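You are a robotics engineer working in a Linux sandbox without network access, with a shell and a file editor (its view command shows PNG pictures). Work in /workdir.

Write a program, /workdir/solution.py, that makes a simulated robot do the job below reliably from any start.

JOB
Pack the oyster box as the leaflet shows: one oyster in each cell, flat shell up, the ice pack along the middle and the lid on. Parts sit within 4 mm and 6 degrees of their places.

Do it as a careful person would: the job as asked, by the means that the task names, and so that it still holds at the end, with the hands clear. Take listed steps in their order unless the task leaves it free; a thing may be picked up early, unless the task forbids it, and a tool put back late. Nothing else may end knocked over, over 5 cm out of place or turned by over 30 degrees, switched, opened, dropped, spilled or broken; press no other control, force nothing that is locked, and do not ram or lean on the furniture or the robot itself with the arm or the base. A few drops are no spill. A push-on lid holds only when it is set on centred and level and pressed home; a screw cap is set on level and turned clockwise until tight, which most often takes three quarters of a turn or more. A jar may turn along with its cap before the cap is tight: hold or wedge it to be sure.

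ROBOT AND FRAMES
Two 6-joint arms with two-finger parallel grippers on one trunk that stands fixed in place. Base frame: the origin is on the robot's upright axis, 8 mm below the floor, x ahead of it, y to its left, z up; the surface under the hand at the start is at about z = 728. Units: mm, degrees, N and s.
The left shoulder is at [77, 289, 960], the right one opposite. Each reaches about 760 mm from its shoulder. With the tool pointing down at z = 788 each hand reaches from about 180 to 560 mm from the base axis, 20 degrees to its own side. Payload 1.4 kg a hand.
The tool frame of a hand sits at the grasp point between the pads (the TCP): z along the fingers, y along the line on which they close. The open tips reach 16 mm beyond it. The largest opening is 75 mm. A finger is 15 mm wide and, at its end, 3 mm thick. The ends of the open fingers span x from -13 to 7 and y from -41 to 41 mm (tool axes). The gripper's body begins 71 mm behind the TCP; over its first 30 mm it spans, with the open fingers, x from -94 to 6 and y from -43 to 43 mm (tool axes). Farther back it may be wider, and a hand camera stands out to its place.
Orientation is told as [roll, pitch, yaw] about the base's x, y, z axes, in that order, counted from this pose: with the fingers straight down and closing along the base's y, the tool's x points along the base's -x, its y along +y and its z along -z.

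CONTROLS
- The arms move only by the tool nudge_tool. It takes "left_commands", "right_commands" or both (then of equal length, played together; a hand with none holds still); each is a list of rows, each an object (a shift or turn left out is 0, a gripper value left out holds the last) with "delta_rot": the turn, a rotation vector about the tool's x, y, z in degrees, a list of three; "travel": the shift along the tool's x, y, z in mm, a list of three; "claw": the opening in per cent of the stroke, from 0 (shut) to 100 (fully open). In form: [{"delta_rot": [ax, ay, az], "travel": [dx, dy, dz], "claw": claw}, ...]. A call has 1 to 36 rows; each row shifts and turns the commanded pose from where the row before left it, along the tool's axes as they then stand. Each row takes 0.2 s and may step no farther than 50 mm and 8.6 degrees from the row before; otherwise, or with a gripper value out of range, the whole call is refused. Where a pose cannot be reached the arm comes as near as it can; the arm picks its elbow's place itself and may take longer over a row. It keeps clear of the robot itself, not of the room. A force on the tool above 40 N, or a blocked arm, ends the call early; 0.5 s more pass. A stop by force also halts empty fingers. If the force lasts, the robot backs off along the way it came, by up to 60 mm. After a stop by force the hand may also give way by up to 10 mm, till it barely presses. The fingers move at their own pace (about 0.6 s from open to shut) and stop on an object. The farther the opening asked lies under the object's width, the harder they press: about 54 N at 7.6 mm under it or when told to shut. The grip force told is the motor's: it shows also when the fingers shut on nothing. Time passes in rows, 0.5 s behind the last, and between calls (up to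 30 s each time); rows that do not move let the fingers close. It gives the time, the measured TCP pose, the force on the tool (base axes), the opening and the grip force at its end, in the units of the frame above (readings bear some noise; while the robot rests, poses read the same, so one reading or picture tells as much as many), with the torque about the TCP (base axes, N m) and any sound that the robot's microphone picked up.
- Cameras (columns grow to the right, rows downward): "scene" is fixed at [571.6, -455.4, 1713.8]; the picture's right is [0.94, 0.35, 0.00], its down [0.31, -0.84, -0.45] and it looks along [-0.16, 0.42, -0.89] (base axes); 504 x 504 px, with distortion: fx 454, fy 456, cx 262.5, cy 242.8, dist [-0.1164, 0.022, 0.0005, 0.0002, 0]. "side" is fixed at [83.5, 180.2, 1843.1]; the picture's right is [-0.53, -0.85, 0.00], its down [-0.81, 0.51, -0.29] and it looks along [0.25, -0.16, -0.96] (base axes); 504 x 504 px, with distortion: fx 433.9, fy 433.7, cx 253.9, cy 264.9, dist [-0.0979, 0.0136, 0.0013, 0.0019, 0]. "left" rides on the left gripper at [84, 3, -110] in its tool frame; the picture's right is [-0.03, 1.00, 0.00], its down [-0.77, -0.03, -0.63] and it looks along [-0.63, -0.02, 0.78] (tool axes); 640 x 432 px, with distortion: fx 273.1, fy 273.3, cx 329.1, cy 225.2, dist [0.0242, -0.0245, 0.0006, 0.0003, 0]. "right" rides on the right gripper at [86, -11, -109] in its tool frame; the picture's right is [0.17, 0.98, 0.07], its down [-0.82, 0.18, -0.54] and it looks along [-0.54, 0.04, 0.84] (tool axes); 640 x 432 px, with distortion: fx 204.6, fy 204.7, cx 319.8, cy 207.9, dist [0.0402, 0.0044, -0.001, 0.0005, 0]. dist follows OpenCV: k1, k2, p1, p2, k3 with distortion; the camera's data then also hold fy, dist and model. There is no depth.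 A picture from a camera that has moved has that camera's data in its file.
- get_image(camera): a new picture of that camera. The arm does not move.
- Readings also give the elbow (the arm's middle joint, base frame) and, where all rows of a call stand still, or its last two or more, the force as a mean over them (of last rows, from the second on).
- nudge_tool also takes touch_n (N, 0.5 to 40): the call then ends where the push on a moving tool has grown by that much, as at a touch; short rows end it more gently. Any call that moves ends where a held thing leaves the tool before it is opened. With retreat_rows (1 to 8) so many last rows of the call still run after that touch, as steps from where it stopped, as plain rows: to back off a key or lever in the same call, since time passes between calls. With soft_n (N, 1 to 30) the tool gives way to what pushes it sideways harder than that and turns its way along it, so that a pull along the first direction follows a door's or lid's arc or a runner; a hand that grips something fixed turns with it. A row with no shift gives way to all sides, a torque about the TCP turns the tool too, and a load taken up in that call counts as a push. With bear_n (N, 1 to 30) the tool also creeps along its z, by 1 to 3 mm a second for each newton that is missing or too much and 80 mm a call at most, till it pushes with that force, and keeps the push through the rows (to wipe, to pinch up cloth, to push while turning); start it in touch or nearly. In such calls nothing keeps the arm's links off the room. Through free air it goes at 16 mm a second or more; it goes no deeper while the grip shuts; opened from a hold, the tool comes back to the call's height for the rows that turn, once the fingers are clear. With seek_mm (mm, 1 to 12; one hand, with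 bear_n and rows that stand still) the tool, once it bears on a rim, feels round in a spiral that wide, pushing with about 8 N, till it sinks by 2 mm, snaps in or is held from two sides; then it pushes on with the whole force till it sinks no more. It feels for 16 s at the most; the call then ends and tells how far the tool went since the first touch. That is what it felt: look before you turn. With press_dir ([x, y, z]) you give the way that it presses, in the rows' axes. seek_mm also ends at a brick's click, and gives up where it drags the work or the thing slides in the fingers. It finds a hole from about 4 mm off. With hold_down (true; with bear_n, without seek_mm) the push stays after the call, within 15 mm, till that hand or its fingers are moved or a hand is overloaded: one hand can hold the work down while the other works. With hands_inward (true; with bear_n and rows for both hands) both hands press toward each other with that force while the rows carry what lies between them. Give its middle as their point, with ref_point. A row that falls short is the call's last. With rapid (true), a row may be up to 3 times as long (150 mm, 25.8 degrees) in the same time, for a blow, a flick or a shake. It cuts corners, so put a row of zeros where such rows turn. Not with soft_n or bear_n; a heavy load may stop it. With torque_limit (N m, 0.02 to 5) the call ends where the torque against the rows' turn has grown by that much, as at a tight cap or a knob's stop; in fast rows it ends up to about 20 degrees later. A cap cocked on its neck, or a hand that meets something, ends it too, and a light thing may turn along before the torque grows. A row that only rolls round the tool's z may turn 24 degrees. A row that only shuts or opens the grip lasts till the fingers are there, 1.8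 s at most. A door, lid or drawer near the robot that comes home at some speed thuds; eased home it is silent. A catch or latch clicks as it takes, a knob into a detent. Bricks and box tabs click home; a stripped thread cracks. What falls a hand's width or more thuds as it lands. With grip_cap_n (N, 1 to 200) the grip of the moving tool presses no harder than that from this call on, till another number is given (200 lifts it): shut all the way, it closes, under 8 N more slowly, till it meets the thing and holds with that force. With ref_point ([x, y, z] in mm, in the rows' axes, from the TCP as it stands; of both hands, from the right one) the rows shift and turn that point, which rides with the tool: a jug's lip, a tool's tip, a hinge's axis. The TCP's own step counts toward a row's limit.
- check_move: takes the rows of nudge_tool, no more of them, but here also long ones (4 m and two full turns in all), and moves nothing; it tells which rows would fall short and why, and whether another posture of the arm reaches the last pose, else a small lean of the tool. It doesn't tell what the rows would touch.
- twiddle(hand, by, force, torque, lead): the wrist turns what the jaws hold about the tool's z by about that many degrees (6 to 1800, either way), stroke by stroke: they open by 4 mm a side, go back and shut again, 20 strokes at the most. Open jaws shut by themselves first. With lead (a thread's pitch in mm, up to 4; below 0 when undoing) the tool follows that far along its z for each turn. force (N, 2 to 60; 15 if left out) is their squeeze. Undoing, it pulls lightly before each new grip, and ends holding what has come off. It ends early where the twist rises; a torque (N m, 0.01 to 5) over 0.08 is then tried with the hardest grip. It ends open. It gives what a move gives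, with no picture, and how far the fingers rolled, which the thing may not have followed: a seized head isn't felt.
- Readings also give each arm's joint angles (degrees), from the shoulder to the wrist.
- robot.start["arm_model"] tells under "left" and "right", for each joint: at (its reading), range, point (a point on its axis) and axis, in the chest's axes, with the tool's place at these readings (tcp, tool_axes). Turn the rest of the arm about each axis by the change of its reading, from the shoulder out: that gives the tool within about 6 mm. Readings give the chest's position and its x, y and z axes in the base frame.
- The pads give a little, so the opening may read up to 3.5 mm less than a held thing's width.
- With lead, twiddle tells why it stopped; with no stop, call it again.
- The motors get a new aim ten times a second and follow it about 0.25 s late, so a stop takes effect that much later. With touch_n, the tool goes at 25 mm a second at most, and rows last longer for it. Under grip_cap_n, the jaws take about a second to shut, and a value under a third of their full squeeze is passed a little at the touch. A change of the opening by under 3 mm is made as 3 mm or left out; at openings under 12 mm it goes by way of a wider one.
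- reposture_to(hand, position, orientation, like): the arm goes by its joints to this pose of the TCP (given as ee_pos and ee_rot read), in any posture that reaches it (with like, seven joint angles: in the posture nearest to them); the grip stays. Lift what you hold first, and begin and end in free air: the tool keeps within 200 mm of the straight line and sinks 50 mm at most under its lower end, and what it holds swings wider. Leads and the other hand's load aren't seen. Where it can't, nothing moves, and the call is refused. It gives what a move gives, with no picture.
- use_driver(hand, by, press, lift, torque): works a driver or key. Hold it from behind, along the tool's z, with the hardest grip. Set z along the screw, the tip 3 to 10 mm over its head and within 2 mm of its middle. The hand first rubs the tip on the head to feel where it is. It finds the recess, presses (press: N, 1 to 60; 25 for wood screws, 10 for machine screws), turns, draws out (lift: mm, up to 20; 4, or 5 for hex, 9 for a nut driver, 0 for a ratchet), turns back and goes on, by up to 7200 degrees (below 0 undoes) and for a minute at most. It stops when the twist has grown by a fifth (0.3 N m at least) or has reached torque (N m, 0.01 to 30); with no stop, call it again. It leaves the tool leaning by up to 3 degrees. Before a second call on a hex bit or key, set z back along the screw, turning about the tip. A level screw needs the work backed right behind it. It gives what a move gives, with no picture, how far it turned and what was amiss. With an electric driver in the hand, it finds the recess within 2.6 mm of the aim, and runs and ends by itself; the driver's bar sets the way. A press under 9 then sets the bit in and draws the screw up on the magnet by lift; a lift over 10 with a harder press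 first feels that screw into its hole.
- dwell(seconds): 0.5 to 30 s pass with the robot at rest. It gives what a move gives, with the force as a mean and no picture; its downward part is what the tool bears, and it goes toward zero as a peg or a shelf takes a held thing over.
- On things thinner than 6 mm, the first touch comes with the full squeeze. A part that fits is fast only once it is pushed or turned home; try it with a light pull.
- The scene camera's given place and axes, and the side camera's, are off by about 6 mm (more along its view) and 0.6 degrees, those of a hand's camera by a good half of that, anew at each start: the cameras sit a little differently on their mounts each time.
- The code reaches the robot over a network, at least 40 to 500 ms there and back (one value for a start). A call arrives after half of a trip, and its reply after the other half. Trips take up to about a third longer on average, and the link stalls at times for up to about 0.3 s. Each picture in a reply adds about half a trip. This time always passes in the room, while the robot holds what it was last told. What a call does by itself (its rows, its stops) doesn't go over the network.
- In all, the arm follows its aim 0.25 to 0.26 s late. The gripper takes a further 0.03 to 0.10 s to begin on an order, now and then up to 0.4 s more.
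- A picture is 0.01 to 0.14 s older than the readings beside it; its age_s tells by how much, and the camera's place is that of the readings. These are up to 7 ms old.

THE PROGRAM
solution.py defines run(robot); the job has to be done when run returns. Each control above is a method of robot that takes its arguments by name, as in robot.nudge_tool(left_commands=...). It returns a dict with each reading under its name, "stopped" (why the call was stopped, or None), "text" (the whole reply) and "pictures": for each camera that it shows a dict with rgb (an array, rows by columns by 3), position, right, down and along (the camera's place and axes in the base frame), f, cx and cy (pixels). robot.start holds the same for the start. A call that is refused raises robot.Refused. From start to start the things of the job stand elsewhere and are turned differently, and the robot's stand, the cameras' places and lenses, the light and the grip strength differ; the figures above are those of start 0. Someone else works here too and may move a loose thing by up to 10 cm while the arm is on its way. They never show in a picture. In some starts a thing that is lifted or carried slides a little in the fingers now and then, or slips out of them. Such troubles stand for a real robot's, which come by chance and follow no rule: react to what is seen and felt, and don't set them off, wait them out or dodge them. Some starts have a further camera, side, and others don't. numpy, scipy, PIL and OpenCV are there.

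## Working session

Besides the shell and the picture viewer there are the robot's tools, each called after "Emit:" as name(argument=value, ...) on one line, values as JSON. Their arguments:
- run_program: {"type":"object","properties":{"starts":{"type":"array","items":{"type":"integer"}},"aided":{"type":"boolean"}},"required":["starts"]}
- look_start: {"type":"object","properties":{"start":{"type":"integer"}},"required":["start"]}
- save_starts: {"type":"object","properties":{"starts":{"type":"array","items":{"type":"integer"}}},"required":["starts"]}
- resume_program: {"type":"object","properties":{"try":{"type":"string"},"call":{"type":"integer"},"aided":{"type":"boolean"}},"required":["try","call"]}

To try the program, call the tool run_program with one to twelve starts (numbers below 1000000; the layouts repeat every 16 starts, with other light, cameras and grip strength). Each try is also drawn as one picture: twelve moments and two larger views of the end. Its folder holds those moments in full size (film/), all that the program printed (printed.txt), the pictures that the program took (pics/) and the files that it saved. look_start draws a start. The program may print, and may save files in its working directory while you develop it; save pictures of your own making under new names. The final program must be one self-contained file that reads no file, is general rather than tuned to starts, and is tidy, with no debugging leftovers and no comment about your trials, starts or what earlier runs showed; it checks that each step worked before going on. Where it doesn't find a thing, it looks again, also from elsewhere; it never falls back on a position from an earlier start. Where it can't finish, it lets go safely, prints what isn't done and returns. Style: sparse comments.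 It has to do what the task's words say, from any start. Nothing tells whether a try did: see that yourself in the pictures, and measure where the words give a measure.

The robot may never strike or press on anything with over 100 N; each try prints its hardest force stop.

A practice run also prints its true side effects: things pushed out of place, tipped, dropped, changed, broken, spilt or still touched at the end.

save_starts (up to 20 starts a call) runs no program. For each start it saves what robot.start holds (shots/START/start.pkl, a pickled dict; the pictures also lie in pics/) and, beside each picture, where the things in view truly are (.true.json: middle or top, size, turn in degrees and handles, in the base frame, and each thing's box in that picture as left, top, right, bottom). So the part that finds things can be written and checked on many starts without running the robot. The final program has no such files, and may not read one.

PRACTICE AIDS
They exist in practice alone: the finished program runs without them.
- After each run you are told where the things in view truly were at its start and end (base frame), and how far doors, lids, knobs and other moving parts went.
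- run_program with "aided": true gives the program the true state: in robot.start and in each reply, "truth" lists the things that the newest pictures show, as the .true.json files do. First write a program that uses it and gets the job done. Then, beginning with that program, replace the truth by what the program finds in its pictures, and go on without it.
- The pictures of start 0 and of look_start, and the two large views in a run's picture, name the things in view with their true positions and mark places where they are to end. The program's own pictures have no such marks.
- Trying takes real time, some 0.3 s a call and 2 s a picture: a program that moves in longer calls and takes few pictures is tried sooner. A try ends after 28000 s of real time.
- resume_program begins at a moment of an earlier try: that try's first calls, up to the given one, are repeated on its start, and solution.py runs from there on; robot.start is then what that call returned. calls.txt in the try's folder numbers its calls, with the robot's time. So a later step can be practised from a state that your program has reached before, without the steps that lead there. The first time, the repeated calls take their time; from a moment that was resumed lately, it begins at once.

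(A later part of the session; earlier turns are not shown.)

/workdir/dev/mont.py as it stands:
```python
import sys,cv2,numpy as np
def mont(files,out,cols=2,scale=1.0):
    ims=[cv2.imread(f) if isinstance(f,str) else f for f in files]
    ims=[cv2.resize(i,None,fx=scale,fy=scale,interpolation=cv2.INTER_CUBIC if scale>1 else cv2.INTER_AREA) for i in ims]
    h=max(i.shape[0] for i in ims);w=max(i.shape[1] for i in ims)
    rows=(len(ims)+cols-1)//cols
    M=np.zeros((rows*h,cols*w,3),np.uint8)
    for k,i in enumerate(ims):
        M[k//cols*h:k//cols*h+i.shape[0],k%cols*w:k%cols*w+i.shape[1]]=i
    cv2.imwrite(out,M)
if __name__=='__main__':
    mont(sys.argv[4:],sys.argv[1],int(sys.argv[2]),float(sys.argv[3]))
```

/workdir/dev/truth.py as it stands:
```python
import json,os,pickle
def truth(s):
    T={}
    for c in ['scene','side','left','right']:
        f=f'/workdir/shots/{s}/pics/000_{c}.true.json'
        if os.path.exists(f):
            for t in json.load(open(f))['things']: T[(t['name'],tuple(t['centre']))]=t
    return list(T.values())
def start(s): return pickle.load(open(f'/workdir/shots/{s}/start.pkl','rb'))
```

```bash
cd /workdir && cat src/04_fit.py src/05_calibrate.py
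```

```text
# ---------------------------------------------------------------- fitting shapes to edges

def ramp(value, zero, one):
    return np.clip((value - zero) / (one - zero), 0, 1)


def likeness(kind, colour):
    """How well colours suit a kind of thing, from 0 to 1."""
    red, green, blue = np.moveaxis(colour.astype(np.float32) + 8, -1, 0)
    warmth = np.log(red / blue)
    if kind == "fingers":
        return 0.6 + 0.4 * ramp(np.maximum(red, blue), 130, 80)
    if kind == "table":
        return ramp(warmth, -0.15, -0.35) * ramp(green, 1.6 * TABLE_GREEN, 1.35 * TABLE_GREEN)
    if kind == "ice pack":
        return ramp(warmth, 0.08, -0.2) * (0.25 + 0.75 * ramp(green, 0.9 * TABLE_GREEN, 1.45 * TABLE_GREEN))
    if kind == "ice":
        return ramp(np.abs(warmth - 0.03), 0.4, 0.25) * ramp(blue, 85, 115)
    if kind == "oyster":
        return ramp(warmth, -0.1, 0.15) * ramp(np.log(red / green), 0.32, 0.2) * ramp(blue, 165, 110)
    if kind in ("block", "leaflet"):
        return ramp(warmth, -0.4, -0.1)
    return ramp(warmth, -0.1, 0.4)


class Edges:
    """The edge points of a part that a view can see."""

    def __init__(self, view, part, scene):
        shape = part.shape
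        toward = unit(apply(inverse(part.pose), view.eye) - shape.points)
        first, second = (np.sum(toward * normal, 1) for normal in shape.faces)
        outline = first * second < 0
        lit = apply(part.pose, shape.points)[:, 2] > part.shadow_top
        chosen = np.flatnonzero((outline | (shape.sharp & (first > 0.05) & (second > 0.05))) & lit)
        lifted = apply(part.pose, shape.points[chosen] + 0.6 * toward[chosen])
        chosen = chosen[view.sees(lifted, [part] + [other for other in scene if other is not part])]
        self.view, self.part, self.local, self.outline = view, part, shape.points[chosen], outline[chosen]
        self.points = apply(part.pose, self.local)
        self.pixels = view.project(self.points)
        along = view.project(apply(part.pose, self.local + shape.tangents[chosen])) - self.pixels
        self.length = np.clip(np.linalg.norm(along, axis=1), 0, 1.5)
        self.along = unit(along)
        outward = view.project(apply(part.pose, self.local + sum(n[chosen] for n in shape.faces))) - self.pixels
        normals = self.along[:, ::-1] * [1, -1]
        self.normals = normals * np.where(np.sum(normals * outward, 1) < 0, -1, 1)[:, None]
        self.slopes = view.slopes(self.points, self.normals)
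        self.offsets = self.weights = np.zeros((0, 5))

    def search(self, reach):
        """Finds the strongest colour steps across each edge point, up to this many mm away."""
        if not len(self.points):
            return self
        half = int(np.clip(reach * np.linalg.norm(self.slopes, axis=1).max(), 2, 40)) + 3
        steps = np.arange(-half, half + 0.1, 0.5)
        grid = self.pixels[:, None] + steps[:, None] * self.normals[:, None]
        image = self.view.rgb.astype(np.float32)
        colour = sum(sample(image, grid + k * self.along[:, None]) for k in (-1.5, -0.5, 0.5, 1.5)) / 4
        change = np.linalg.norm(gaussian_filter1d(colour, 1.2, axis=1, order=1), axis=2)
        change *= 200 / (colour.max(2) + 60)
        before, after = np.roll(change, 1, 1), np.roll(change, -1, 1)
        peak = (change > before) & (change >= after) & self.view.contains(grid) & (np.abs(steps) <= half - 2)
        suits = likeness(self.part.kind, colour)
        inner, outer = np.roll(suits, 3, 1), np.roll(suits, -3, 1)
        fitting = np.where(self.outline[:, None], inner * np.clip(0.5 + inner - outer, 0, 1), 0.5 * inner * outer)
        strength = peak * fitting * change ** 2 / (change ** 2 + 16)
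        best = np.argsort(-strength, 1)[:, :5]
        refined = steps + 0.25 * (after - before) / np.maximum(2 * change - before - after, 1e-6) * peak
        self.offsets, self.weights = np.take_along_axis(refined, best, 1), np.take_along_axis(strength, best, 1)
        return self

    def jacobian(self, frame):
        """Pixels along the normals per unit of a twist in this frame."""
        slopes = self.slopes @ frame[:3, :3]
        return np.c_[slopes, np.cross(apply(inverse(frame), self.points), slopes) * DEG]

    def nearest(self, width):
        return nearest_steps(self.offsets, self.weights, np.zeros(len(self.offsets)), width)


def nearest_steps(offsets, weights, moved, width):
    votes = weights * np.exp(-0.5 * np.minimum(((offsets - moved[..., None]) / width) ** 2, 60))
    return offsets[np.arange(len(offsets)), votes.argmax(-1)], votes.max(-1)


def best_twist(edges, frame, spread, guess, tries):
    """The twist in a frame that puts the most edge points on colour steps, given a prior around guess."""
    jacobian = np.vstack([e.jacobian(frame) for e in edges]) * spread
    offsets, weights = np.vstack([e.offsets for e in edges]), np.vstack([e.weights * e.length[:, None] for e in edges])
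    stride = len(offsets) * tries // 24000 + 1
    jacobian, offsets, weights = jacobian[::stride], offsets[::stride], weights[::stride] * stride
    centre = guess / spread
    x = np.zeros((tries, 6))
    x[1:] = centre + np.random.default_rng(0).normal(size=(tries - 1, 6))
    widest = max(1.5, 0.4 * np.sqrt(np.mean(np.sum(jacobian ** 2, 1)))) if tries > 1 else 1.2
    for width in np.geomspace(widest, 0.7, 8):
        target, votes = nearest_steps(offsets, weights, x @ jacobian.T, width)
        weighted = jacobian.T * (votes / width ** 2)[:, None]
        x = np.linalg.solve(weighted @ jacobian + np.eye(6), weighted @ target[..., None] + centre[:, None])[..., 0]
    votes = nearest_steps(offsets, weights, x @ jacobian.T, 0.9)[1]
    return x[np.argmax(votes.sum(1) - 0.7 * np.sum((x - centre) ** 2, 1))] * spread


Fit = namedtuple("Fit", "share length")


def support(parts, views, scene):
    """The share of the parts' visible outline that lies on colour steps, and that outline's length in points."""
    edges = [Edges(view, part, scene).search(3) for view in views for part in parts]
    votes = np.concatenate([e.nearest(2.2 if e.part.kind == "oyster" else 1.3)[1][e.outline] for e in edges])
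    length = np.concatenate([e.length[e.outline] for e in edges])
    return Fit(float(np.minimum(4 * votes, 1) @ length / (length.sum() + 2)), float(length.sum()))


def align(part, views, scene, spread, tries=40, riders=()):
    """Moves the part and its riders onto their edges; spread is the doubt about its pose, in its own axes."""
    spread, prior = np.array(spread, float), part.pose
    reach = 2.5 * (spread[:3].max() + spread[3:].max() * DEG * part.shape.radius * 0.7)
    scene = [other for other in scene if other is not part] + [part, *riders]
    for count, distance in ((tries, reach), (1, 3)):
        edges = [Edges(view, each, scene).search(distance) for view in views for each in (part, *riders)]
        if sum(len(e.points) for e in edges) < 8:
            return Fit(0.0, 0.0)
        twist = best_twist(edges, part.pose, spread, to_twist(inverse(part.pose) @ prior), count)
        part.move(part.pose @ from_twist(twist), riders)
    return support([part, *riders], views, scene)


def register(view, parts, scene, spread, tries=30):
    """Corrects the view's camera pose so that parts of known pose lie on their edges."""
    spread, prior = np.array(spread, float), view.pose
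    reach = 2.5 * (spread[2] + spread[3] * DEG * np.linalg.norm(parts[0].middle - view.eye))
    for count, distance in ((tries, reach), (1, 3)):
        edges = [Edges(view, part, scene).search(distance) for part in parts]
        if sum(len(e.points) for e in edges) >= 20:
            twist = best_twist(edges, view.pose, spread, to_twist(inverse(prior) @ view.pose), count)
            view.pose = view.pose @ inverse(from_twist(twist))


class Pattern:
    """The growth rings on the oysters' flat shells. They tell a pose even where the outline is too dark to see."""

    def __init__(self, oysters, views, scene):
        shape = oysters[0].shape
        grid = np.dstack(np.meshgrid(*[np.arange(a, b, 1.2) for a, b in zip(shape.low[:2], shape.high)], indexing="ij"))
        roof = shape.planes[shape.planes[:, 2] > 0.1]
        self.points = np.dstack([grid, np.min(-(grid @ roof[:, :2].T + roof[:, 3]) / roof[:, 2], -1)])
        self.top = covers(shape.corners, grid, 2.5)
        sights = [(part.pose, view, [other for other in scene if other is not part])
                  for part in oysters for view in sorted(views, key=lambda view: view.grain(part.middle))[:4]]
        self.learn(sights)
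        self.learn([(self.match(pose, view, rest, level(1.5, 1, 1.5))[0], view, rest) for pose, view, rest in sights])

    def learn(self, sights):
        self.marks = sum(self.relief(view, pose[None], self.seen(view, pose, rest))[0] for pose, view, rest in sights)

    def seen(self, view, pose, scene):
        seen = view.sees(apply(pose, self.points.reshape(-1, 3)), scene).reshape(self.top.shape)
        return self.top & (cv2.erode(seen.astype(np.uint8), np.ones((3, 3))) > 0)

    def relief(self, view, poses, mask):
        """The fine changes of brightness over the top, for each of these poses."""
        def blurred(values, width):
            return gaussian_filter(values * mask, (0, width, width)) / (gaussian_filter(1.0 * mask, width) + 1e-6)

        points = self.points @ poses[:, None, :3, :3].swapaxes(2, 3) + poses[:, None, None, :3, 3]
        brightness = np.log(sample(view.rgb.mean(2).astype(np.float32), view.project(points)) + 10)
        fine = blurred(brightness, 0.7) - blurred(brightness, 2.5)
        return mask * fine / np.sqrt(blurred(fine ** 2, 4) + 1e-4)

    def match(self, pose, view, scene, spread):
        """The pose nearby at which the rings agree best with the view, and how well, up to 1."""
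        random = np.random.default_rng(0)
        centre, scatter, best = np.zeros(6), np.eye(6), 0.0
        for count in (500, 200, 100, 100, 100, 100, 100):
            mask = self.seen(view, pose @ from_twist(centre * spread), scene)
            if mask.sum() < 300:
                return pose, 0.0
            tries = random.multivariate_normal(centre, scatter, count)
            marks = self.relief(view, pose @ [from_twist(twist) for twist in tries * spread], mask)[:, mask]
            agreement = unit(marks) @ unit(self.marks[mask])
            elite = np.argsort(0.004 * np.sum(tries ** 2, 1) - agreement)[:12]
            centre, best = tries[elite].mean(0), agreement[elite[0]]
            scatter = np.cov(tries[elite].T) + 0.08 * scatter
        return pose @ from_twist(centre * spread), best


def recognise(part, views, scene, spread, tries=40, riders=()):
    """Like align, but by the part's pattern if that is known and shows; such a fit counts for more."""
    if part.pattern:
        view = min(views, key=lambda view: view.grain(part.middle))
        pose, agreement = part.pattern.match(part.pose, view, scene, spread)
        if agreement > 0.45:
            part.pose = pose
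            return Fit(1 + agreement, 100.0)
    return align(part, views, scene, spread, tries, riders)


def edge_equations(views, parts, scene, width):
    """Normal equations for a twist of each view and for a twist and a growth in per cent of each part."""
    size = 6 * len(views) + 7 * len(parts)
    matrix, vector = np.zeros((size, size)), np.zeros(size)
    for (i, view), (j, part) in itertools.product(enumerate(views), enumerate(parts)):
        edges = Edges(view, part, scene).search(3 * width)
        offsets, votes = edges.nearest(width)
        growth = np.sum(edges.slopes * (edges.points - part.pose[:3, 3]), 1) / 100
        jacobian = np.c_[-edges.jacobian(view.pose), edges.jacobian(part.pose), growth]
        weighted = jacobian.T * votes * edges.length / width ** 2
        index = np.r_[6 * i + np.arange(6), 6 * len(views) + 7 * j + np.arange(7)]
        matrix[np.ix_(index, index)] += weighted @ jacobian
        vector[index] += weighted @ offsets
    return matrix, vector


# ---------------------------------------------------------------- calibrating the arms from their own pictures

def trim_camera(arm, views):
    """Finds where the camera really sits, from the outline of the open fingers, and evens out its colours."""
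    lens = arm.lens
    lens.rgb, lens.pose = np.median([view.rgb for view in views], 0), arm.stated_mount
    register(lens, [Part("fingers", 1.0, np.eye(4))], [], (2.3, 2.3, 4.4, 0.15, 0.15, 0.2), 80)
    pixels = np.vstack([view.rgb[:200:4, ::4].reshape(-1, 3) for view in views]) + 1.0
    white = np.median(pixels[(pixels.min(1) > 0.75 * pixels.max(1)) & (pixels[:, 1] > 100)], 0)
    blue = np.median(pixels[pixels[:, 2] > 1.45 * pixels[:, 0]], 0)
    arm.mount, arm.gains = lens.pose, np.diag(white[1] / white * (TABLE_GREEN - 8) / blue[1])
    lens.mask([Solid(hand_shape(STROKE), np.eye(4))], 3)
    for view in views:
        view.rgb, view.free = cv2.transform(view.rgb, arm.gains), lens.free


def matched_rays(views):
    """For each feature found in two views: their numbers and the ray to it in each."""
    sift = cv2.SIFT_create(contrastThreshold=0.02, enable_precise_upscale=True)
    features, matches = [], []
    for view in views:
        points, descriptors = sift.detectAndCompute(cv2.cvtColor(view.rgb, cv2.COLOR_RGB2GRAY), None)
        pixels = np.array([point.pt for point in points])
        usable = view.contains(pixels)
        descriptors = np.sqrt(descriptors / (descriptors.sum(1, keepdims=True) + 1e-6))
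        features.append((view.rays(pixels)[usable], descriptors[usable]))
    for i, j in itertools.combinations(range(len(views)), 2):
        similarity = features[i][1] @ features[j][1].T
        if min(similarity.shape) < 12 or np.linalg.norm(views[i].eye - views[j].eye) < 20:
            continue
        partner = similarity.argmax(1)
        second, first = np.sort(np.partition(similarity, -2)[:, -2:]).T
        good = (1 - first < 0.64 * (1 - second)) & (similarity.argmax(0)[partner] == np.arange(len(partner)))
        if good.sum() < 12:
            continue
        a, b = features[i][0][good], features[j][0][partner[good]]
        agree = cv2.findEssentialMat(a[:, :2] / a[:, 2:], b[:, :2] / b[:, 2:], np.eye(3), cv2.USAC_FAST, 0.99,
                                     PIXEL, 300)[1]
        if agree is not None and agree.sum() >= 12:
            agree = agree[:, 0] > 0
            matches.append((np.full(agree.sum(), i), np.full(agree.sum(), j), a[agree], b[agree]))
    return [np.concatenate(column) for column in zip(*matches)]


def feature_equations(views, matches, width):
    """Normal equations for the twists of the views that make matched rays meet."""
    i, j, a, b = matches
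    poses = np.array([view.pose for view in views])
    axes, baseline = poses[:, :3, :3], poses[j, :3, 3] - poses[i, :3, 3]
    a, b = np.einsum("nij,nj->ni", axes[i], a), np.einsum("nij,nj->ni", axes[j], b)
    size = PIXEL * np.sqrt(np.sum(np.cross(baseline, a) ** 2 + np.cross(baseline, b) ** 2, 1, keepdims=True))
    miss = np.sum(baseline * np.cross(a, b), 1, keepdims=True) / size
    by_place = np.cross(a, b) / size - miss * baseline / np.sum(baseline ** 2, 1, keepdims=True)
    blocks = ((i, -by_place), (i, np.cross(a, np.cross(b, baseline)) * DEG / size),
              (j, by_place), (j, np.cross(b, np.cross(baseline, a)) * DEG / size))
    weight = 0.5 / width / (1 + (miss / width) ** 2)
    values = weight * np.hstack([np.einsum("ni,nij->nj", block, axes[k]) for k, block in blocks])
    columns = np.c_[6 * i[:, None] + np.arange(6), 6 * j[:, None] + np.arange(6)]
    jacobian = csr_matrix((values.ravel(), columns.ravel(), 12 * np.arange(len(i) + 1)), (len(i), 6 * len(views)))
    return (jacobian.T @ jacobian).toarray(), -jacobian.T @ (weight * miss)[:, 0]


def balance_matrix():
    """Weighs errors by how far they move the hand in the middle of its reach, where the readings are nearly right."""
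    misses = [true_links("left", nudge, MID_POSTURE)[-1] - forward("left", MID_POSTURE)
              for nudge in 0.01 * np.eye(24).reshape(24, 4, 6)]
    rows = np.vstack([np.array(misses)[:, :3, 3].T * 100 / 1.2, (np.eye(24)[0] + np.eye(24)[17]) / 0.4])
    return rows.T @ rows


class Calibration:
    """Adjusts the arms' errors until their pictures agree with each other and with the things' shapes."""

    def __init__(self, arms, views):
        self.arms, self.views, self.matches = arms, views, matched_rays(views)
        self.wobble, self.balance = np.zeros((len(views), 6)), block_diag(*[balance_matrix()] * 2)
        self.place_views()

    def camera(self, k, errors):
        view = self.views[k]
        return true_links(view.arm.side, errors, view.q, view.lag)[-1] @ view.arm.mount @ from_twist(self.wobble[k])

    def place_views(self):
        for k, view in enumerate(self.views):
            view.pose = self.camera(k, view.arm.errors)

    def influence(self):
        """Twists of the views per unit of each arm's errors and of each view's own wobble."""
        by_errors = np.zeros((len(self.views), 6, 2, 24))
        for k, view in enumerate(self.views):
            for n, nudge in enumerate(0.01 * np.eye(24).reshape(24, 4, 6)):
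                m = inverse(view.pose) @ self.camera(k, view.arm.errors + nudge)
                by_errors[k, :, self.arms.index(view.arm), n] = 100 * np.r_[m[:3, 3], m[[2, 0, 1], [1, 2, 0]] / DEG]
        return np.c_[by_errors.reshape(-1, 48), np.eye(self.wobble.size)]

    def step(self, width, table=None, parts=()):
        """One round; the parts stand level on the table, whose height and scale are adjusted too."""
        count = self.wobble.size
        matrix, vector = edge_equations(self.views, parts, table.parts if parts else [], 1.5 * width)
        feature_matrix, feature_vector = feature_equations(self.views, self.matches, width)
        matrix[:count, :count] += feature_matrix
        vector[:count] += feature_vector
        shared = np.vstack([np.zeros((count, 2))] + [np.eye(7)[:, [2, 6]]] * len(parts))
        influence = np.c_[block_diag(self.influence(), *[np.eye(7)[:, [0, 1, 5]]] * len(parts)), shared]
        loose = np.zeros(3 * len(parts) + 2)
        now = np.r_[np.ravel([arm.errors - ERROR_MEAN for arm in self.arms]), self.wobble.ravel(), loose]
        spread = np.r_[np.ravel([ERROR_SPREAD] * 2), np.tile(np.repeat([0.3, 0.06], 3), len(self.views)), loose + 20]
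        matrix, vector = influence.T @ matrix @ influence + np.diag(spread ** -2), influence.T @ vector - now / spread ** 2
        matrix[:48, :48] += self.balance
        vector[:48] -= self.balance @ np.ravel([arm.errors for arm in self.arms])
        change = np.linalg.solve(matrix, vector)
        for arm, errors in zip(self.arms, change[:48].reshape(2, 4, 6)):
            arm.errors = arm.errors + errors
        self.wobble += change[48:48 + count].reshape(-1, 6)
        self.place_views()
        for part, (x, y, yaw) in zip(parts, change[48 + count:-2].reshape(-1, 3)):
            part.pose = part.pose @ shift(x, y) @ turn_z(yaw)
        if parts:
            table.resize(table.height + change[-2], table.scale * (1 + change[-1] / 100))
```

```bash
cd /workdir && cat src/06_search.py dev/hooks.py dev/x_1.py dev/build.py dev/ed.py
```

```text
# ---------------------------------------------------------------- finding things

WORK_AREA = (0, -520), (950, 800)


def covers(corners, points, margin=0.0):
    """Whether the points lie, seen from above, this far within the hull of the corners."""
    sides = ConvexHull(corners[:, :2]).equations
    return np.max(points[..., :2] @ sides[:, :2].T + sides[:, 2], -1) < -margin


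def outlines(corners, poses):
    """Points round the hull of the corners as seen from above, for each of these poses."""
    ring = corners[ConvexHull(corners[:, :2]).vertices]
    points = np.vstack([np.linspace(a, b, int(np.linalg.norm(b - a) / 18) + 1, endpoint=False)
                        for a, b in zip(ring, np.roll(ring, 1, 0))])
    return points @ np.swapaxes(poses[..., :3, :3], -1, -2) + poses[..., None, :3, 3]


class Area:
    """A grid over a piece of the table."""

    def __init__(self, low, high, step=3.0):
        self.low, self.step = np.array(low[:2], float), step
        self.grid = np.dstack(np.meshgrid(*[np.arange(a, b, step) for a, b in zip(low[:2], high)], indexing="ij"))

    def colours(self, views, kind, height, screens=(), beyond=0.0):
        """How well each point at this height looks like the kind from all sides; NaN where it is not seen."""
        points = np.c_[self.grid.reshape(-1, 2), np.full(self.grid.size // 2, height)]
        total, count = np.zeros((2, len(points)))
        for view in views:
            pixels = view.project(points)
            seen = view.contains(pixels)
            seen[seen] = ~hidden(view.eye, points[seen] + beyond * (points[seen] - view.eye), screens)
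            total[seen] += (0.1 + 0.9 * likeness(kind, sample(view.rgb, pixels[seen]))) ** -0.5
            count += seen
        return np.where(count > 0, (count / np.maximum(total, 1)) ** 2, np.nan).reshape(self.grid.shape[:2])

    def likely_poses(self, part, views, scene, count):
        """Poses, as high and as tilted as the part's own, at which its footprint suits the colours best."""
        start = shift(*-part.middle[:2]) @ part.pose
        corners = apply(start, part.shape.corners)
        radii = np.linalg.norm(corners[:, :2], axis=1)
        height = corners[np.argmax(radii + 0.01 * corners[:, 2]), 2] - 2
        colours = self.colours(views, part.kind, height, scene, 0.5 if "divider" in part.kind else 0)
        colours = np.nan_to_num(colours - 0.5).astype(np.float32)
        half = int((radii.max() + 16) / self.step)
        cells = (np.indices((2 * half + 1,) * 2).transpose(1, 2, 0) - half) * self.step
        best, best_yaw = np.full(colours.shape, -1.0), np.zeros(colours.shape)
        for yaw in np.arange(0, 360 if part.kind == "oyster" else 180, 1.5 * self.step / radii.max() / DEG):
            sides = ConvexHull(apply(turn_z(yaw), corners)[:, :2]).equations
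            distance = np.max(cells @ sides[:, :2].T + sides[:, 2], -1)
            inside, around = (distance < 0) & (distance > -20), (distance > 3) & (distance < 13)
            score = cv2.filter2D(colours, -1, inside / inside.sum() - 0.7 * around / around.sum(), borderType=0)
            best, best_yaw = np.maximum(score, best), np.where(score > best, yaw, best_yaw)
        poses = []
        for _ in range(count):
            cell = np.unravel_index(best.argmax(), best.shape)
            poses.append(shift(*self.grid[cell]) @ turn_z(best_yaw[cell]) @ start)
            away = (self.grid - self.grid[cell]) @ turn_z(best_yaw[cell])[:2, :2]
            best[np.all(np.abs(away) < np.maximum(0.3 * np.ptp(corners[:, :2], axis=0), 12), -1)] = -1
        return poses


def best_fit(part, poses, views, scene, spread, tries=24, riders=()):
    """Tries the part at each pose; gives the twin that fits best, and its fit."""
    best = part, Fit(0.0, 0.0)
    for pose in poses:
        twin, *twins = map(copy, (part, *riders))
        twin.move(pose, twins)
        fit = recognise(twin, views, scene, spread, tries, twins)
        if merit(fit) > merit(best[1]) and all(twin.clearance(other) > -4 for other in scene):
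            best = twin, fit
    return best


def merit(fit):
    return fit.share * fit.length / (fit.length + 20)


def convincing(part, fit):
    return fit.share > (0.62 if part.kind == "box" else 0.72) and fit.length > 25


def level(along, across, yaw, height=0.01, tilt=0.01):
    """The doubt about the pose of a thing that stands about level."""
    return along, across, height, tilt, tilt, yaw


class Table:
    """What is known of the things."""

    def __init__(self):
        self.height, self.scale, self.parts = 720.0, 1.0, []
        self.surely_top = None

    def resize(self, height, scale):
        for part in self.parts:
            part.pose = raised(part.pose, height - self.height)
            part.resize(scale)
        self.height, self.scale = height, scale

    def new(self, kind, height=0.0):
        part = Part(kind, self.scale, shift(z=self.height + height))
        if kind == "ice pack":
            part.shadow_top = self.height + 8
        return part

    def every(self, kind):
        return [part for part in self.parts if kind in part.kind]

    def the(self, kind):
        return self.every(kind)[0]

    def without(self, *parts):
        return [part for part in self.parts if part not in parts]

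    def riders(self, holder):
        """The things that stand in the box or in the block."""
        top = {"box": RIM - 4, "block": BLOCK_PLATE + 6}.get(holder.kind, -np.inf) * self.scale
        return [part for part in self.without(holder)
                if part.pose[2, 3] - holder.pose[2, 3] < top and covers(holder.corners, part.middle)]

    def set_down(self, pose):
        """The pose at the height of what lies beneath it."""
        floors = {"box": FLOOR * self.scale, "block": BLOCK_PLATE * self.scale, "pan": ICE_LEVEL,
                  "lid": LID_TOP * self.scale}
        beneath = [floors.get(part.kind, 0) for part in self.parts if covers(part.corners, pose[:3, 3])]
        return raised(pose, self.height + max(beneath, default=0) - pose[2, 3])

    def search(self, part, riders, views):
        """Looks for a part around where it was last; gives the twin that fits best, and its fit."""
        rest = copy(self)
        rest.parts = self.without(part, *riders)
        area = Area(part.middle - 200, part.middle + 200)
        poses = area.likely_poses(self.new(part.kind, FLOOR), views, rest.parts, 5)
        if part.kind == "oyster":
            poses = [pose @ turn_z(yaw) for pose in poses for yaw in (-15, 15, 165, 195)]
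        else:
            poses = [pose @ turn_z(180 * (pose[:3, 0] @ part.pose[:3, 0] < 0)) for pose in poses]
        doubt = level(5, 5, 400 / part.shape.radius)
        return best_fit(part, [part.pose, *map(rest.set_down, poses)], views, rest.parts, doubt, 40, riders)

    def add(self, part, fit):
        if merit(fit) < 0.55:
            raise Trouble(f"the {part.kind} was not found")
        self.parts.append(part)

    def find_lid(self, views):
        """The lid also tells the table's height and the size of the things."""
        found = []
        for self.scale in np.arange(0.91, 1.08, 0.02):
            lid = self.new("lid")
            poses = Area(*WORK_AREA, 5).likely_poses(lid, views, [], 2)
            found.append((best_fit(lid, poses, views, [], level(6, 6, 2, 8, 0.5)), self.scale))
        (lid, fit), self.scale = max(found, key=lambda entry: merit(entry[0][1]))
        lid.pose = shift(*lid.pose[:3, 3]) @ turn_z(yaw_of(lid.pose))
        self.height = lid.pose[2, 3]
        self.add(lid, fit)

    def find(self, kind, views):
        part = self.new(kind)
        poses = Area(*WORK_AREA).likely_poses(part, views, self.parts, 3)
        self.add(*best_fit(part, poses, views, self.parts, level(5, 5, 2), 40))

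    def find_leaflet(self, views):
        part = self.new("leaflet")
        poses = Area((450, -300), (1000, 700), 10).likely_poses(part, views, self.parts, 3)
        facing = [pose @ turn_z(180 * (pose[0, 1] < 0)) for pose in poses]
        self.add(*best_fit(part, facing, views, self.parts, level(15, 15, 4), 40))

    def find_dividers(self, views):
        group, rows = self.new("dividers", BLOCK_PLATE * self.scale), []
        for pose, yaw in itertools.product(Area(*WORK_AREA, 5).likely_poses(group, views, self.parts, 2), (0, 180)):
            row = [Part(kind, self.scale, pose @ turn_z(yaw) @ shift(y=slot * BLOCK_PITCH * self.scale))
                   for kind, slot in (("long divider", -1), ("short divider", 0), ("short divider", 1))]
            total = 0
            for k, part in enumerate(row):
                beside_block = [part.pose @ shift(0, -12, -BLOCK_PLATE * self.scale)] * (k == 0)
                row[k], fit = best_fit(part, [part.pose] + beside_block, views, self.parts + row[:k] + row[k + 1:],
                                       level(10, 6, 3), 60)
                total += merit(fit)
            rows.append((total, row))
        row = max(rows, key=lambda entry: entry[0])[1]
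        return row + [Part("block", self.scale, raised(row[1].pose, -BLOCK_PLATE * self.scale))]

    def find_oysters(self, views):
        part = self.new("oyster", ICE_LEVEL)
        found = [best_fit(part, [pose @ turn_z(yaw) for yaw in (-15, 15, 165, 195)], views, self.parts, level(4, 4, 10))
                 for pose in Area(*WORK_AREA, 4).likely_poses(part, views, self.parts, 12)]
        for part, fit in sorted(found, key=lambda entry: -merit(entry[1])):
            if len(self.every("oyster")) < len(CELLS) and all(part.clearance(other) > -4 for other in self.parts):
                self.add(part, fit)
        if len(self.every("oyster")) < len(CELLS):
            raise Trouble("not all oysters were found")

    def study_oysters(self, views):
        oysters = self.every("oyster")
        for part in oysters:
            both_ways = part.pose, part.pose @ turn_z(180)
            part.pose = best_fit(part, both_ways, views, self.without(part), level(3, 2, 4))[0].pose
        pattern = Pattern(oysters, views, self.parts)
        for part in oysters:
            part.pattern = pattern

    def find_pan(self, views, points):
        """The pan is the patch of ice around these points."""
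        area = Area(points.min(0) - 150, points.max(0)[:2] + 150)
        ice = area.colours(views, "ice", self.height + ICE_LEVEL, self.without(*self.every("pan"))) > 0.45
        for part in self.parts:
            if part.kind in ("oyster", "ice pack") and abs(part.pose[2, 3] - self.height - ICE_LEVEL) < 4:
                ice |= covers(part.corners, area.grid)
        labels = cv2.connectedComponents(cv2.morphologyEx(ice.astype(np.uint8), cv2.MORPH_OPEN, np.ones((5, 5))))[1]
        counts = np.bincount(labels[covers(points, area.grid)], minlength=2)[1:]
        (x, y), (length, width), yaw = cv2.minAreaRect(area.grid[labels == 1 + counts.argmax()].astype(np.float32))
        if not 170 < min(length, width) <= max(length, width) < 340:
            raise Trouble("the ice pan was not found")
        pan = Part("pan", 1.0, shift(x, y, self.height) @ turn_z(yaw))
        pan.shape = Shape(pan_pieces(length / 2 + 7, width / 2 + 7), 8)
        self.parts = self.without(*self.every("pan")) + [pan]


# ---- dev hooks
import pickle as _pickle, time as _time
np.set_printoptions(precision=2, suppress=True, linewidth=200)
_out = open('out.txt', 'w')
_truth = open('truth.pkl', 'wb')
def P(*a): print(*a, file=_out, flush=True)
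class Spy:
    def __init__(s, robot):
        s.r = robot; s.start = robot.start; s.Refused = robot.Refused; s.n = 0; s.f = open('texts.txt', 'w'); s.truth = robot.start.get('truth'); s.t = 0
    def __getstate__(s): return {}
    def __getattr__(s, name):
        if name.startswith('__'): raise AttributeError(name)
        def call(**k):
            t = _time.time(); r = getattr(s.r, name)(**k); s.n += 1; s.t = r.get('time_s', s.t)
            if r.get('truth') and name == 'get_image': _pickle.dump((s.n, r['truth']), _truth); _truth.flush()
            print(s.n, name, {a: len(b) if 'commands' in a else b for a, b in k.items()}, 'real %.1f' % (_time.time() - t), r['text'].replace('\n', ' | '), file=s.f, flush=True)
            return r
        return call
import os as _os, glob as _glob, traceback as _tb
_G = {'spy': None, 'depth': 0, 'k': 0}
def _err(a, b):
    t = to_twist(shift(*-b[:3, 3]) @ a @ inverse(b) @ shift(*b[:3, 3])); return '[%.1f %.1f %.1f|%.1f %.1f %.1f]' % tuple(t)
def L(*a): P('%d t%.0f' % (_G['spy'].n, _G['spy'].t) + ' ' * _G['depth'], *a)
def _wrap(cls, name, before=None, after=None):
    f = getattr(cls, name) if cls else globals()[name]
    def g(*a, **k):
        if before: before(*a, **k)
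        _G['depth'] += 1
        try: r = f(*a, **k)
        finally: _G['depth'] -= 1
        if after: after(r, *a, **k)
        return r
    setattr(cls, name, g) if cls else globals().__setitem__(name, g)
_follow = open('follow.pkl', 'wb'); _aligns = open('aligns.pkl', 'wb')
def _b_follow(s, *a, **k): _G['from'] = s.angles
def _a_follow(r, s, path, *a, **k): _pickle.dump((_G['spy'].n, s.side, _G['from'], np.array(path), r, s.angles, s.friction.copy(), s.load and s.load.kind), _follow); _follow.flush()
_wrap(Arm, 'follow', _b_follow, _a_follow)
_wrap(Arm, 'steer', lambda s, p, *a, **k: _G.update(e=_err(s.pose, p)), lambda r, s, p, *a, **k: L('steer', _G['e'], '->', _err(s.pose, p)))
_wrap(Arm, 'press', lambda s, *a, **k: _G.update(p=s.pose), lambda r, s, f, *a, **k: L('press', f, 'moved', _err(s.pose, _G['p'])))
_wrap(Arm, 'set_gap', None, lambda r, s, g, *a, **k: L('gap %.1f -> %.1f F %.0f' % (g, s.gap, s.reading('gripper_force'))))
_wrap(Arm, 'read', None, lambda r, s, rep: [L('TEXT', l) for l in rep.get('text', '').split('\n') if any(w in l.lower() for w in ('sound', 'heard', 'short', 'stop', 'click', 'thud'))] if _G['spy'] else 0)
def _desc(g): return 'x%.0f p%.0f r%.0f' % (apply(g, PAD)[0], np.arcsin(g[2, 0]) / DEG, np.arcsin(g[2, 1]) / DEG)
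_wrap(Job, 'grip', lambda s, l: L('GRIP', l.arm.side, l.part.kind, l.part.pose[:3, 3].round(), _desc(l.taking), 'to', l.goal[:3, 3].round()))
_wrap(Planner, 'lean', None, lambda r, *a: L('lean', to_twist(r[0])[3:5].round(), '%.1f' % r[1]))
_wrap(Job, 'release', lambda s, a: s.errand and s.errand.part is a.load and L('RELEASE', to_twist(inverse(s.errand.goal) @ a.pose @ a.held).round(1)))
_wrap(Job, 'put', lambda s, e: L('PUT', e.part.kind))
_wrap(Errand, 'expect_below', lambda s, h: L('height %.1f' % s.height))
_wrap(Errand, 'wiggle', None, lambda r, s, t, b, *a: L('wiggled', _err(s.arm.pose, s.hand(b))))
_wrap(Job, 'misfit', None, lambda r, s, p, slot: r < 5 and L('MISFIT %.2f' % r, p.kind, min((to_twist(inverse(g) @ p.pose).round(1) for g in s.table.the('box').pose @ slot), key=lambda t: abs(t[5]))))
_wrap(Job, 'recover', lambda s: L('RECOVER', s.part.kind))
_wrap(Job, 'locate', None, lambda r, s, p: L('LOCATED', p.kind, p.pose[:3, 3].round()))
_wrap(Job, 'advance', lambda s, *a: save(s))
_wrap(Job, 'recover', lambda s: save(s))
_wrap(Table, 'find_pan', lambda s, v, p: _pickle.dump([_bare(x) for x in v], open('views.pkl', 'wb')))
_print = print
def print(*a, **k):
    if not k: L('SAY', *a)
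    _print(*a, **k)
def _bare(v):
    v = copy(v); v.arm = None; v.rgb = cv2.imencode('.jpg', v.rgb[..., ::-1], [1, 97])[1]; return v
def _lite(p): return (p.kind, p.pose.copy()) if isinstance(p, Part) and p.kind != 'pan' else None
def _b_align(part, *a, **k): _G['a'] = part.pose
def _a_align(r, part, views, scene, spread, *a, **k):
    if _G.get('quiet'): return
    _G['k'] += 1; L('align#%d' % _G['k'], part.kind, '%.2f %.0f' % r, to_twist(inverse(_G['a']) @ part.pose).round(1))
    _pickle.dump((_G['k'], _G['job'].table.scale, part.kind, _G['a'], part.pose, [_bare(v) for v in views], [_lite(p) for p in scene if p is not part and _lite(p)], spread), _aligns); _aligns.flush()
_wrap(None, 'recognise', _b_align, _a_align)
_wrap(Table, 'search', None, lambda r, s, p, *a: L('SEARCH', p.kind, r[0].pose[:3, 3].round(), '%.2f %.0f' % r[1]))
_wrap(None, 'best_fit', lambda *a, **k: _G.update(quiet=1), lambda r, *a, **k: _G.update(quiet=0))
def save(job):
    keep = [(a.robot, a.reply) for a in job.arms]
    for a in job.arms: a.robot, a.reply = None, {k: v for k, v in a.reply.items() if k != 'pictures'}
    _pickle.dump(job, open('ck_%d.pkl' % _G['spy'].n, 'wb')); L('ck')
    for a, k in zip(job.arms, keep): a.robot, a.reply = k
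class _Un(_pickle.Unpickler):
    def find_class(s, m, n): return globals()[n] if n in globals() and isinstance(globals()[n], type) and 'numpy' not in m else super().find_class(m, n)
def begin(robot, resume=None):
    import sys, types
    if __name__ not in sys.modules or getattr(sys.modules[__name__], 'Job', 0) is not Job:
        m = types.ModuleType('sol_dev'); m.__dict__.update(globals()); sys.modules['sol_dev'] = m
        for c in list(globals().values()):
            if isinstance(c, type) and c.__module__ == __name__: c.__module__ = 'sol_dev'
    robot = _G['spy'] = Spy(robot)
    if resume:
        job = _Un(open(f'/workdir/runs/{resume[0]}/ck_{resume[1]}.pkl', 'rb')).load(); robot.n = resume[1]
        for a in job.arms: a.robot = robot; a.read(robot.start)
    else: job = Job(robot)
    _G['job'] = job
    return job
RESUME={}
def run(robot):
    key=round(robot.start['time_s'])
    job=begin(robot,RESUME.get(key))
    try:
        if key not in RESUME:job.persist(job.survey,3);job.persist(job.draw_box_near,3)
        elif len(RESUME[key])>2:job.recover()
        for step in STEPS:
            if step[0] in job.left_to_do:job.pack(*step)
    except Exception:P(_tb.format_exc())
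    try:
        job.withdraw()
    except Exception:P(_tb.format_exc())
    L('END',job.left_to_do)
import sys,glob
s=''.join(open(f).read() for f in sorted(glob.glob('/workdir/src/*.py')))
for f in sys.argv[1:]:s+='\n'+open(f'/workdir/dev/{f}.py').read()
compile(s,'solution.py','exec');open('/workdir/solution.py','w').write(s)
"""small editing helper"""
import glob
class F:
    def __init__(s,n):s.p=glob.glob(f'/workdir/src/{n:02d}_*.py')[0] if isinstance(n,int) else '/workdir/dev/'+n;s.s=open(s.p).read()
    def r(s,a,b,n=1):
        assert s.s.count(a)==n or(n==0 and a in s.s),(s.p,a,s.s.count(a));s.s=s.s.replace(a,b);return s.w()
    def span(s,a,b,t):
        i=s.s.index(a);j=s.s.index(b,i+1) if b else len(s.s);s.s=s.s[:i]+t+s.s[j:];return s.w()
    def w(s):open(s.p,'w').write(s.s);return s
```

```bash
cd /workdir && ls runs | tail -20; grep -h -i -o "[^|]*\(short\|body\)[^|]*" runs/02*_start*/texts.txt | cut -c1-260 | sed 's/[0-9]\+/N/g' | sort | uniq -c | sort -rn | head -20; cat dev/lg.sh dev/sy.sh dev/tp.sh; cat dev/off.py
```

```text
017_start39
017_start43
017_start45
018_start38
018_start39
018_start42
018_start43
019_start38
019_start42
020_start38
020_start42
020_start43
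020_start44
020_start46
020_start47
021_start44
021_start48
021_start49
021_start51
021_start52
     12  left hand out of reach, approached as far as the arm can: row N (row N: the arm would meet the robot's body; short by N.N mm and N.N degrees) 
#!/bin/bash
# lg.sh run from to : compact log
awk -v a=$2 -v b=$3 '$1+0>=a && $1+0<=b' /workdir/runs/$1/out.txt | sed -E 's/ t[0-9]+ +/ /; s/steer \[[^]]*\] ->/st/; s/ +/ /g; s/-?0\.0?([] |])/0\1/g; s/\[ /[/; s/ \]/]/; s/ divider//' | cut -c1-120 | paste -sd';' | fold -w 4000
#!/bin/bash
# sy.sh run [lines] [max]: the lines before each trouble
grep -B${2:-3} -m${3:-9} SAY /workdir/runs/$1/out.txt | sed -E 's/ t[0-9]+ +/ /; s/steer \[[^]]*\] ->/st/; s/ +/ /g; s/-?0\.0?([] |])/0\1/g; s/\[ /[/; s/ \]/]/; s/ divider//; s/Trying again: //' | cut -c1-100 | paste -sd';' | sed 's/;--;/\n/g'
(python3 t_plan.py 16 17 18 19 20 21 22 23 > /tmp/a.txt 2>&1 & python3 t_plan.py 24 25 26 27 28 29 30 31 > /tmp/b.txt 2>&1; wait); cat /tmp/a.txt /tmp/b.txt | python3 -c "
import sys,re
for l in sys.stdin:
    p=l.strip().split('| ');print(l[:2],' | '.join(re.sub(' +',' ',x) for x in p if re.search('BOX|slide|FAIL|p-?(3|4)\\\\d|^t |Error',x))[:330])"
"""offline helpers: exec all of src, load surveys"""
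import glob,pickle,sys,os,time,types
for _f in sorted(glob.glob('/workdir/src/*.py')):exec(compile(open(_f).read(),_f,'exec'))
np.set_printoptions(precision=2,suppress=True,linewidth=200)
from truth import start,truth
from mont import mont
def survey(s):
    D,st=pickle.load(open(glob.glob(f'/workdir/runs/00[78]_start{s}/survey.pkl')[0],'rb'))
    r=types.SimpleNamespace(start=st);arms=[Arm(r,h) for h in SHOULDER];V=[]
    for d in D:
        v=View.__new__(View);v.__dict__.update(d);v.arm=arms[d['arm']=='right'];V.append(v)
    return arms,V
def draw(v,pts,sc=1,col=(0,255,0),im=None):
    if im is None:
        im=v.rgb[...,::-1].astype(np.uint8).copy();m=~v.free.repeat(4,0).repeat(4,1)[:im.shape[0],:im.shape[1]];im[m]=im[m]*.7+(0,0,40)
        im=cv2.resize(im,None,fx=sc,fy=sc,interpolation=cv2.INTER_CUBIC if sc>1 else cv2.INTER_AREA)
    if len(pts):
      px=v.project(pts)
      for p in px[np.abs(px).max(1)<2000]:cv2.circle(im,tuple(int(x) for x in((p+.5)*sc*16-8)),8,col,-1,cv2.LINE_AA,4)
    return im
def show(v,parts,sc=1):return draw(v,np.vstack([Edges(v,p,parts).points for p in parts]),sc)
def rect(v,T,xr,yr,res):
    X,Y=np.meshgrid(np.arange(xr[0],xr[1],res),np.arange(yr[1],yr[0],-res))
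    px=v.project(apply(T,np.stack([X,Y,0*X],-1)));im=sample(v.rgb,px)[...,::-1].copy();im[~v.contains(px)]=0
    return im
def crop(v,part,scene,n=240,pad=1.25,dots=True):
    px=v.project(apply(part.pose,part.shape.corners));c=(px.max(0)+px.min(0))/2;sc=n/min(np.ptp(px,axis=0).max()*pad,700)
    M=np.array([[sc,0,n/2-sc*c[0]],[0,sc,n/2-sc*c[1]]]);im=cv2.warpAffine(draw(v,[]),M,(n,n),flags=cv2.INTER_CUBIC)
    if dots:
      for p in Edges(v,part,scene).pixels:cv2.circle(im,tuple(int(x) for x in(M@[*p,1])*16),10,(0,255,0),-1,cv2.LINE_AA,4)
    return im
KIND={'oyster box':'box','cupped oyster':'oyster','box lid':'lid','divider block':'block'}
def true_parts(s):
    out={}
    for s2 in(s%16,s%16+16):
        for t in truth(s2):
            k=KIND.get(t['name'],t['name'])
            if not any(np.linalg.norm(p[:2,3]-t['centre'][:2])<8 for p in out.get(k,[])):out.setdefault(k,[]).append(shift(*t['centre'][:2],t['foot_top_z'][0])@turn_z(t['yaw']+(-90 if k=='oyster' else 0)))
            if k=='box':out['k']=(t['size'][0]+t['size'][1])/474
    return out
Part.pattern=None;Part.shadow_top=-1
class Un(pickle.Unpickler):
    def find_class(s,m,n):return globals()[n] if m=='sol_dev' else super().find_class(m,n)
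def rundir(r):return sorted(glob.glob(f'/workdir/runs/{r}' if '_' in str(r) else f'/workdir/runs/*_start{r}'))[-1]
def ck(r,n=None):
    n=n or min(int(f.split('_')[-1][:-4]) for f in glob.glob(rundir(r)+'/ck_*'));j=Un(open(f'{rundir(r)}/ck_{n}.pkl','rb')).load();j.table.resize(j.table.height,j.table.scale);return j
def stream(r,name):
    f=open(f'{rundir(r)}/{name}.pkl','rb')
    while True:
        try:yield Un(f).load()
        except EOFError:return
def aligns(r):
    for n,k,kind,a,b,V,sc,sp in stream(r,'aligns'):
        for v in V:v.rgb=cv2.imdecode(v.rgb,1)[...,::-1].copy()
        yield n,Part(kind,k,a),Part(kind,k,b),V,[Part(x,k,p) for x,p in sc],sp
def _ss(s,d):s.__dict__.update(d);s.__dict__.setdefault('grip',s.kind)
Part.__setstate__=_ss
```

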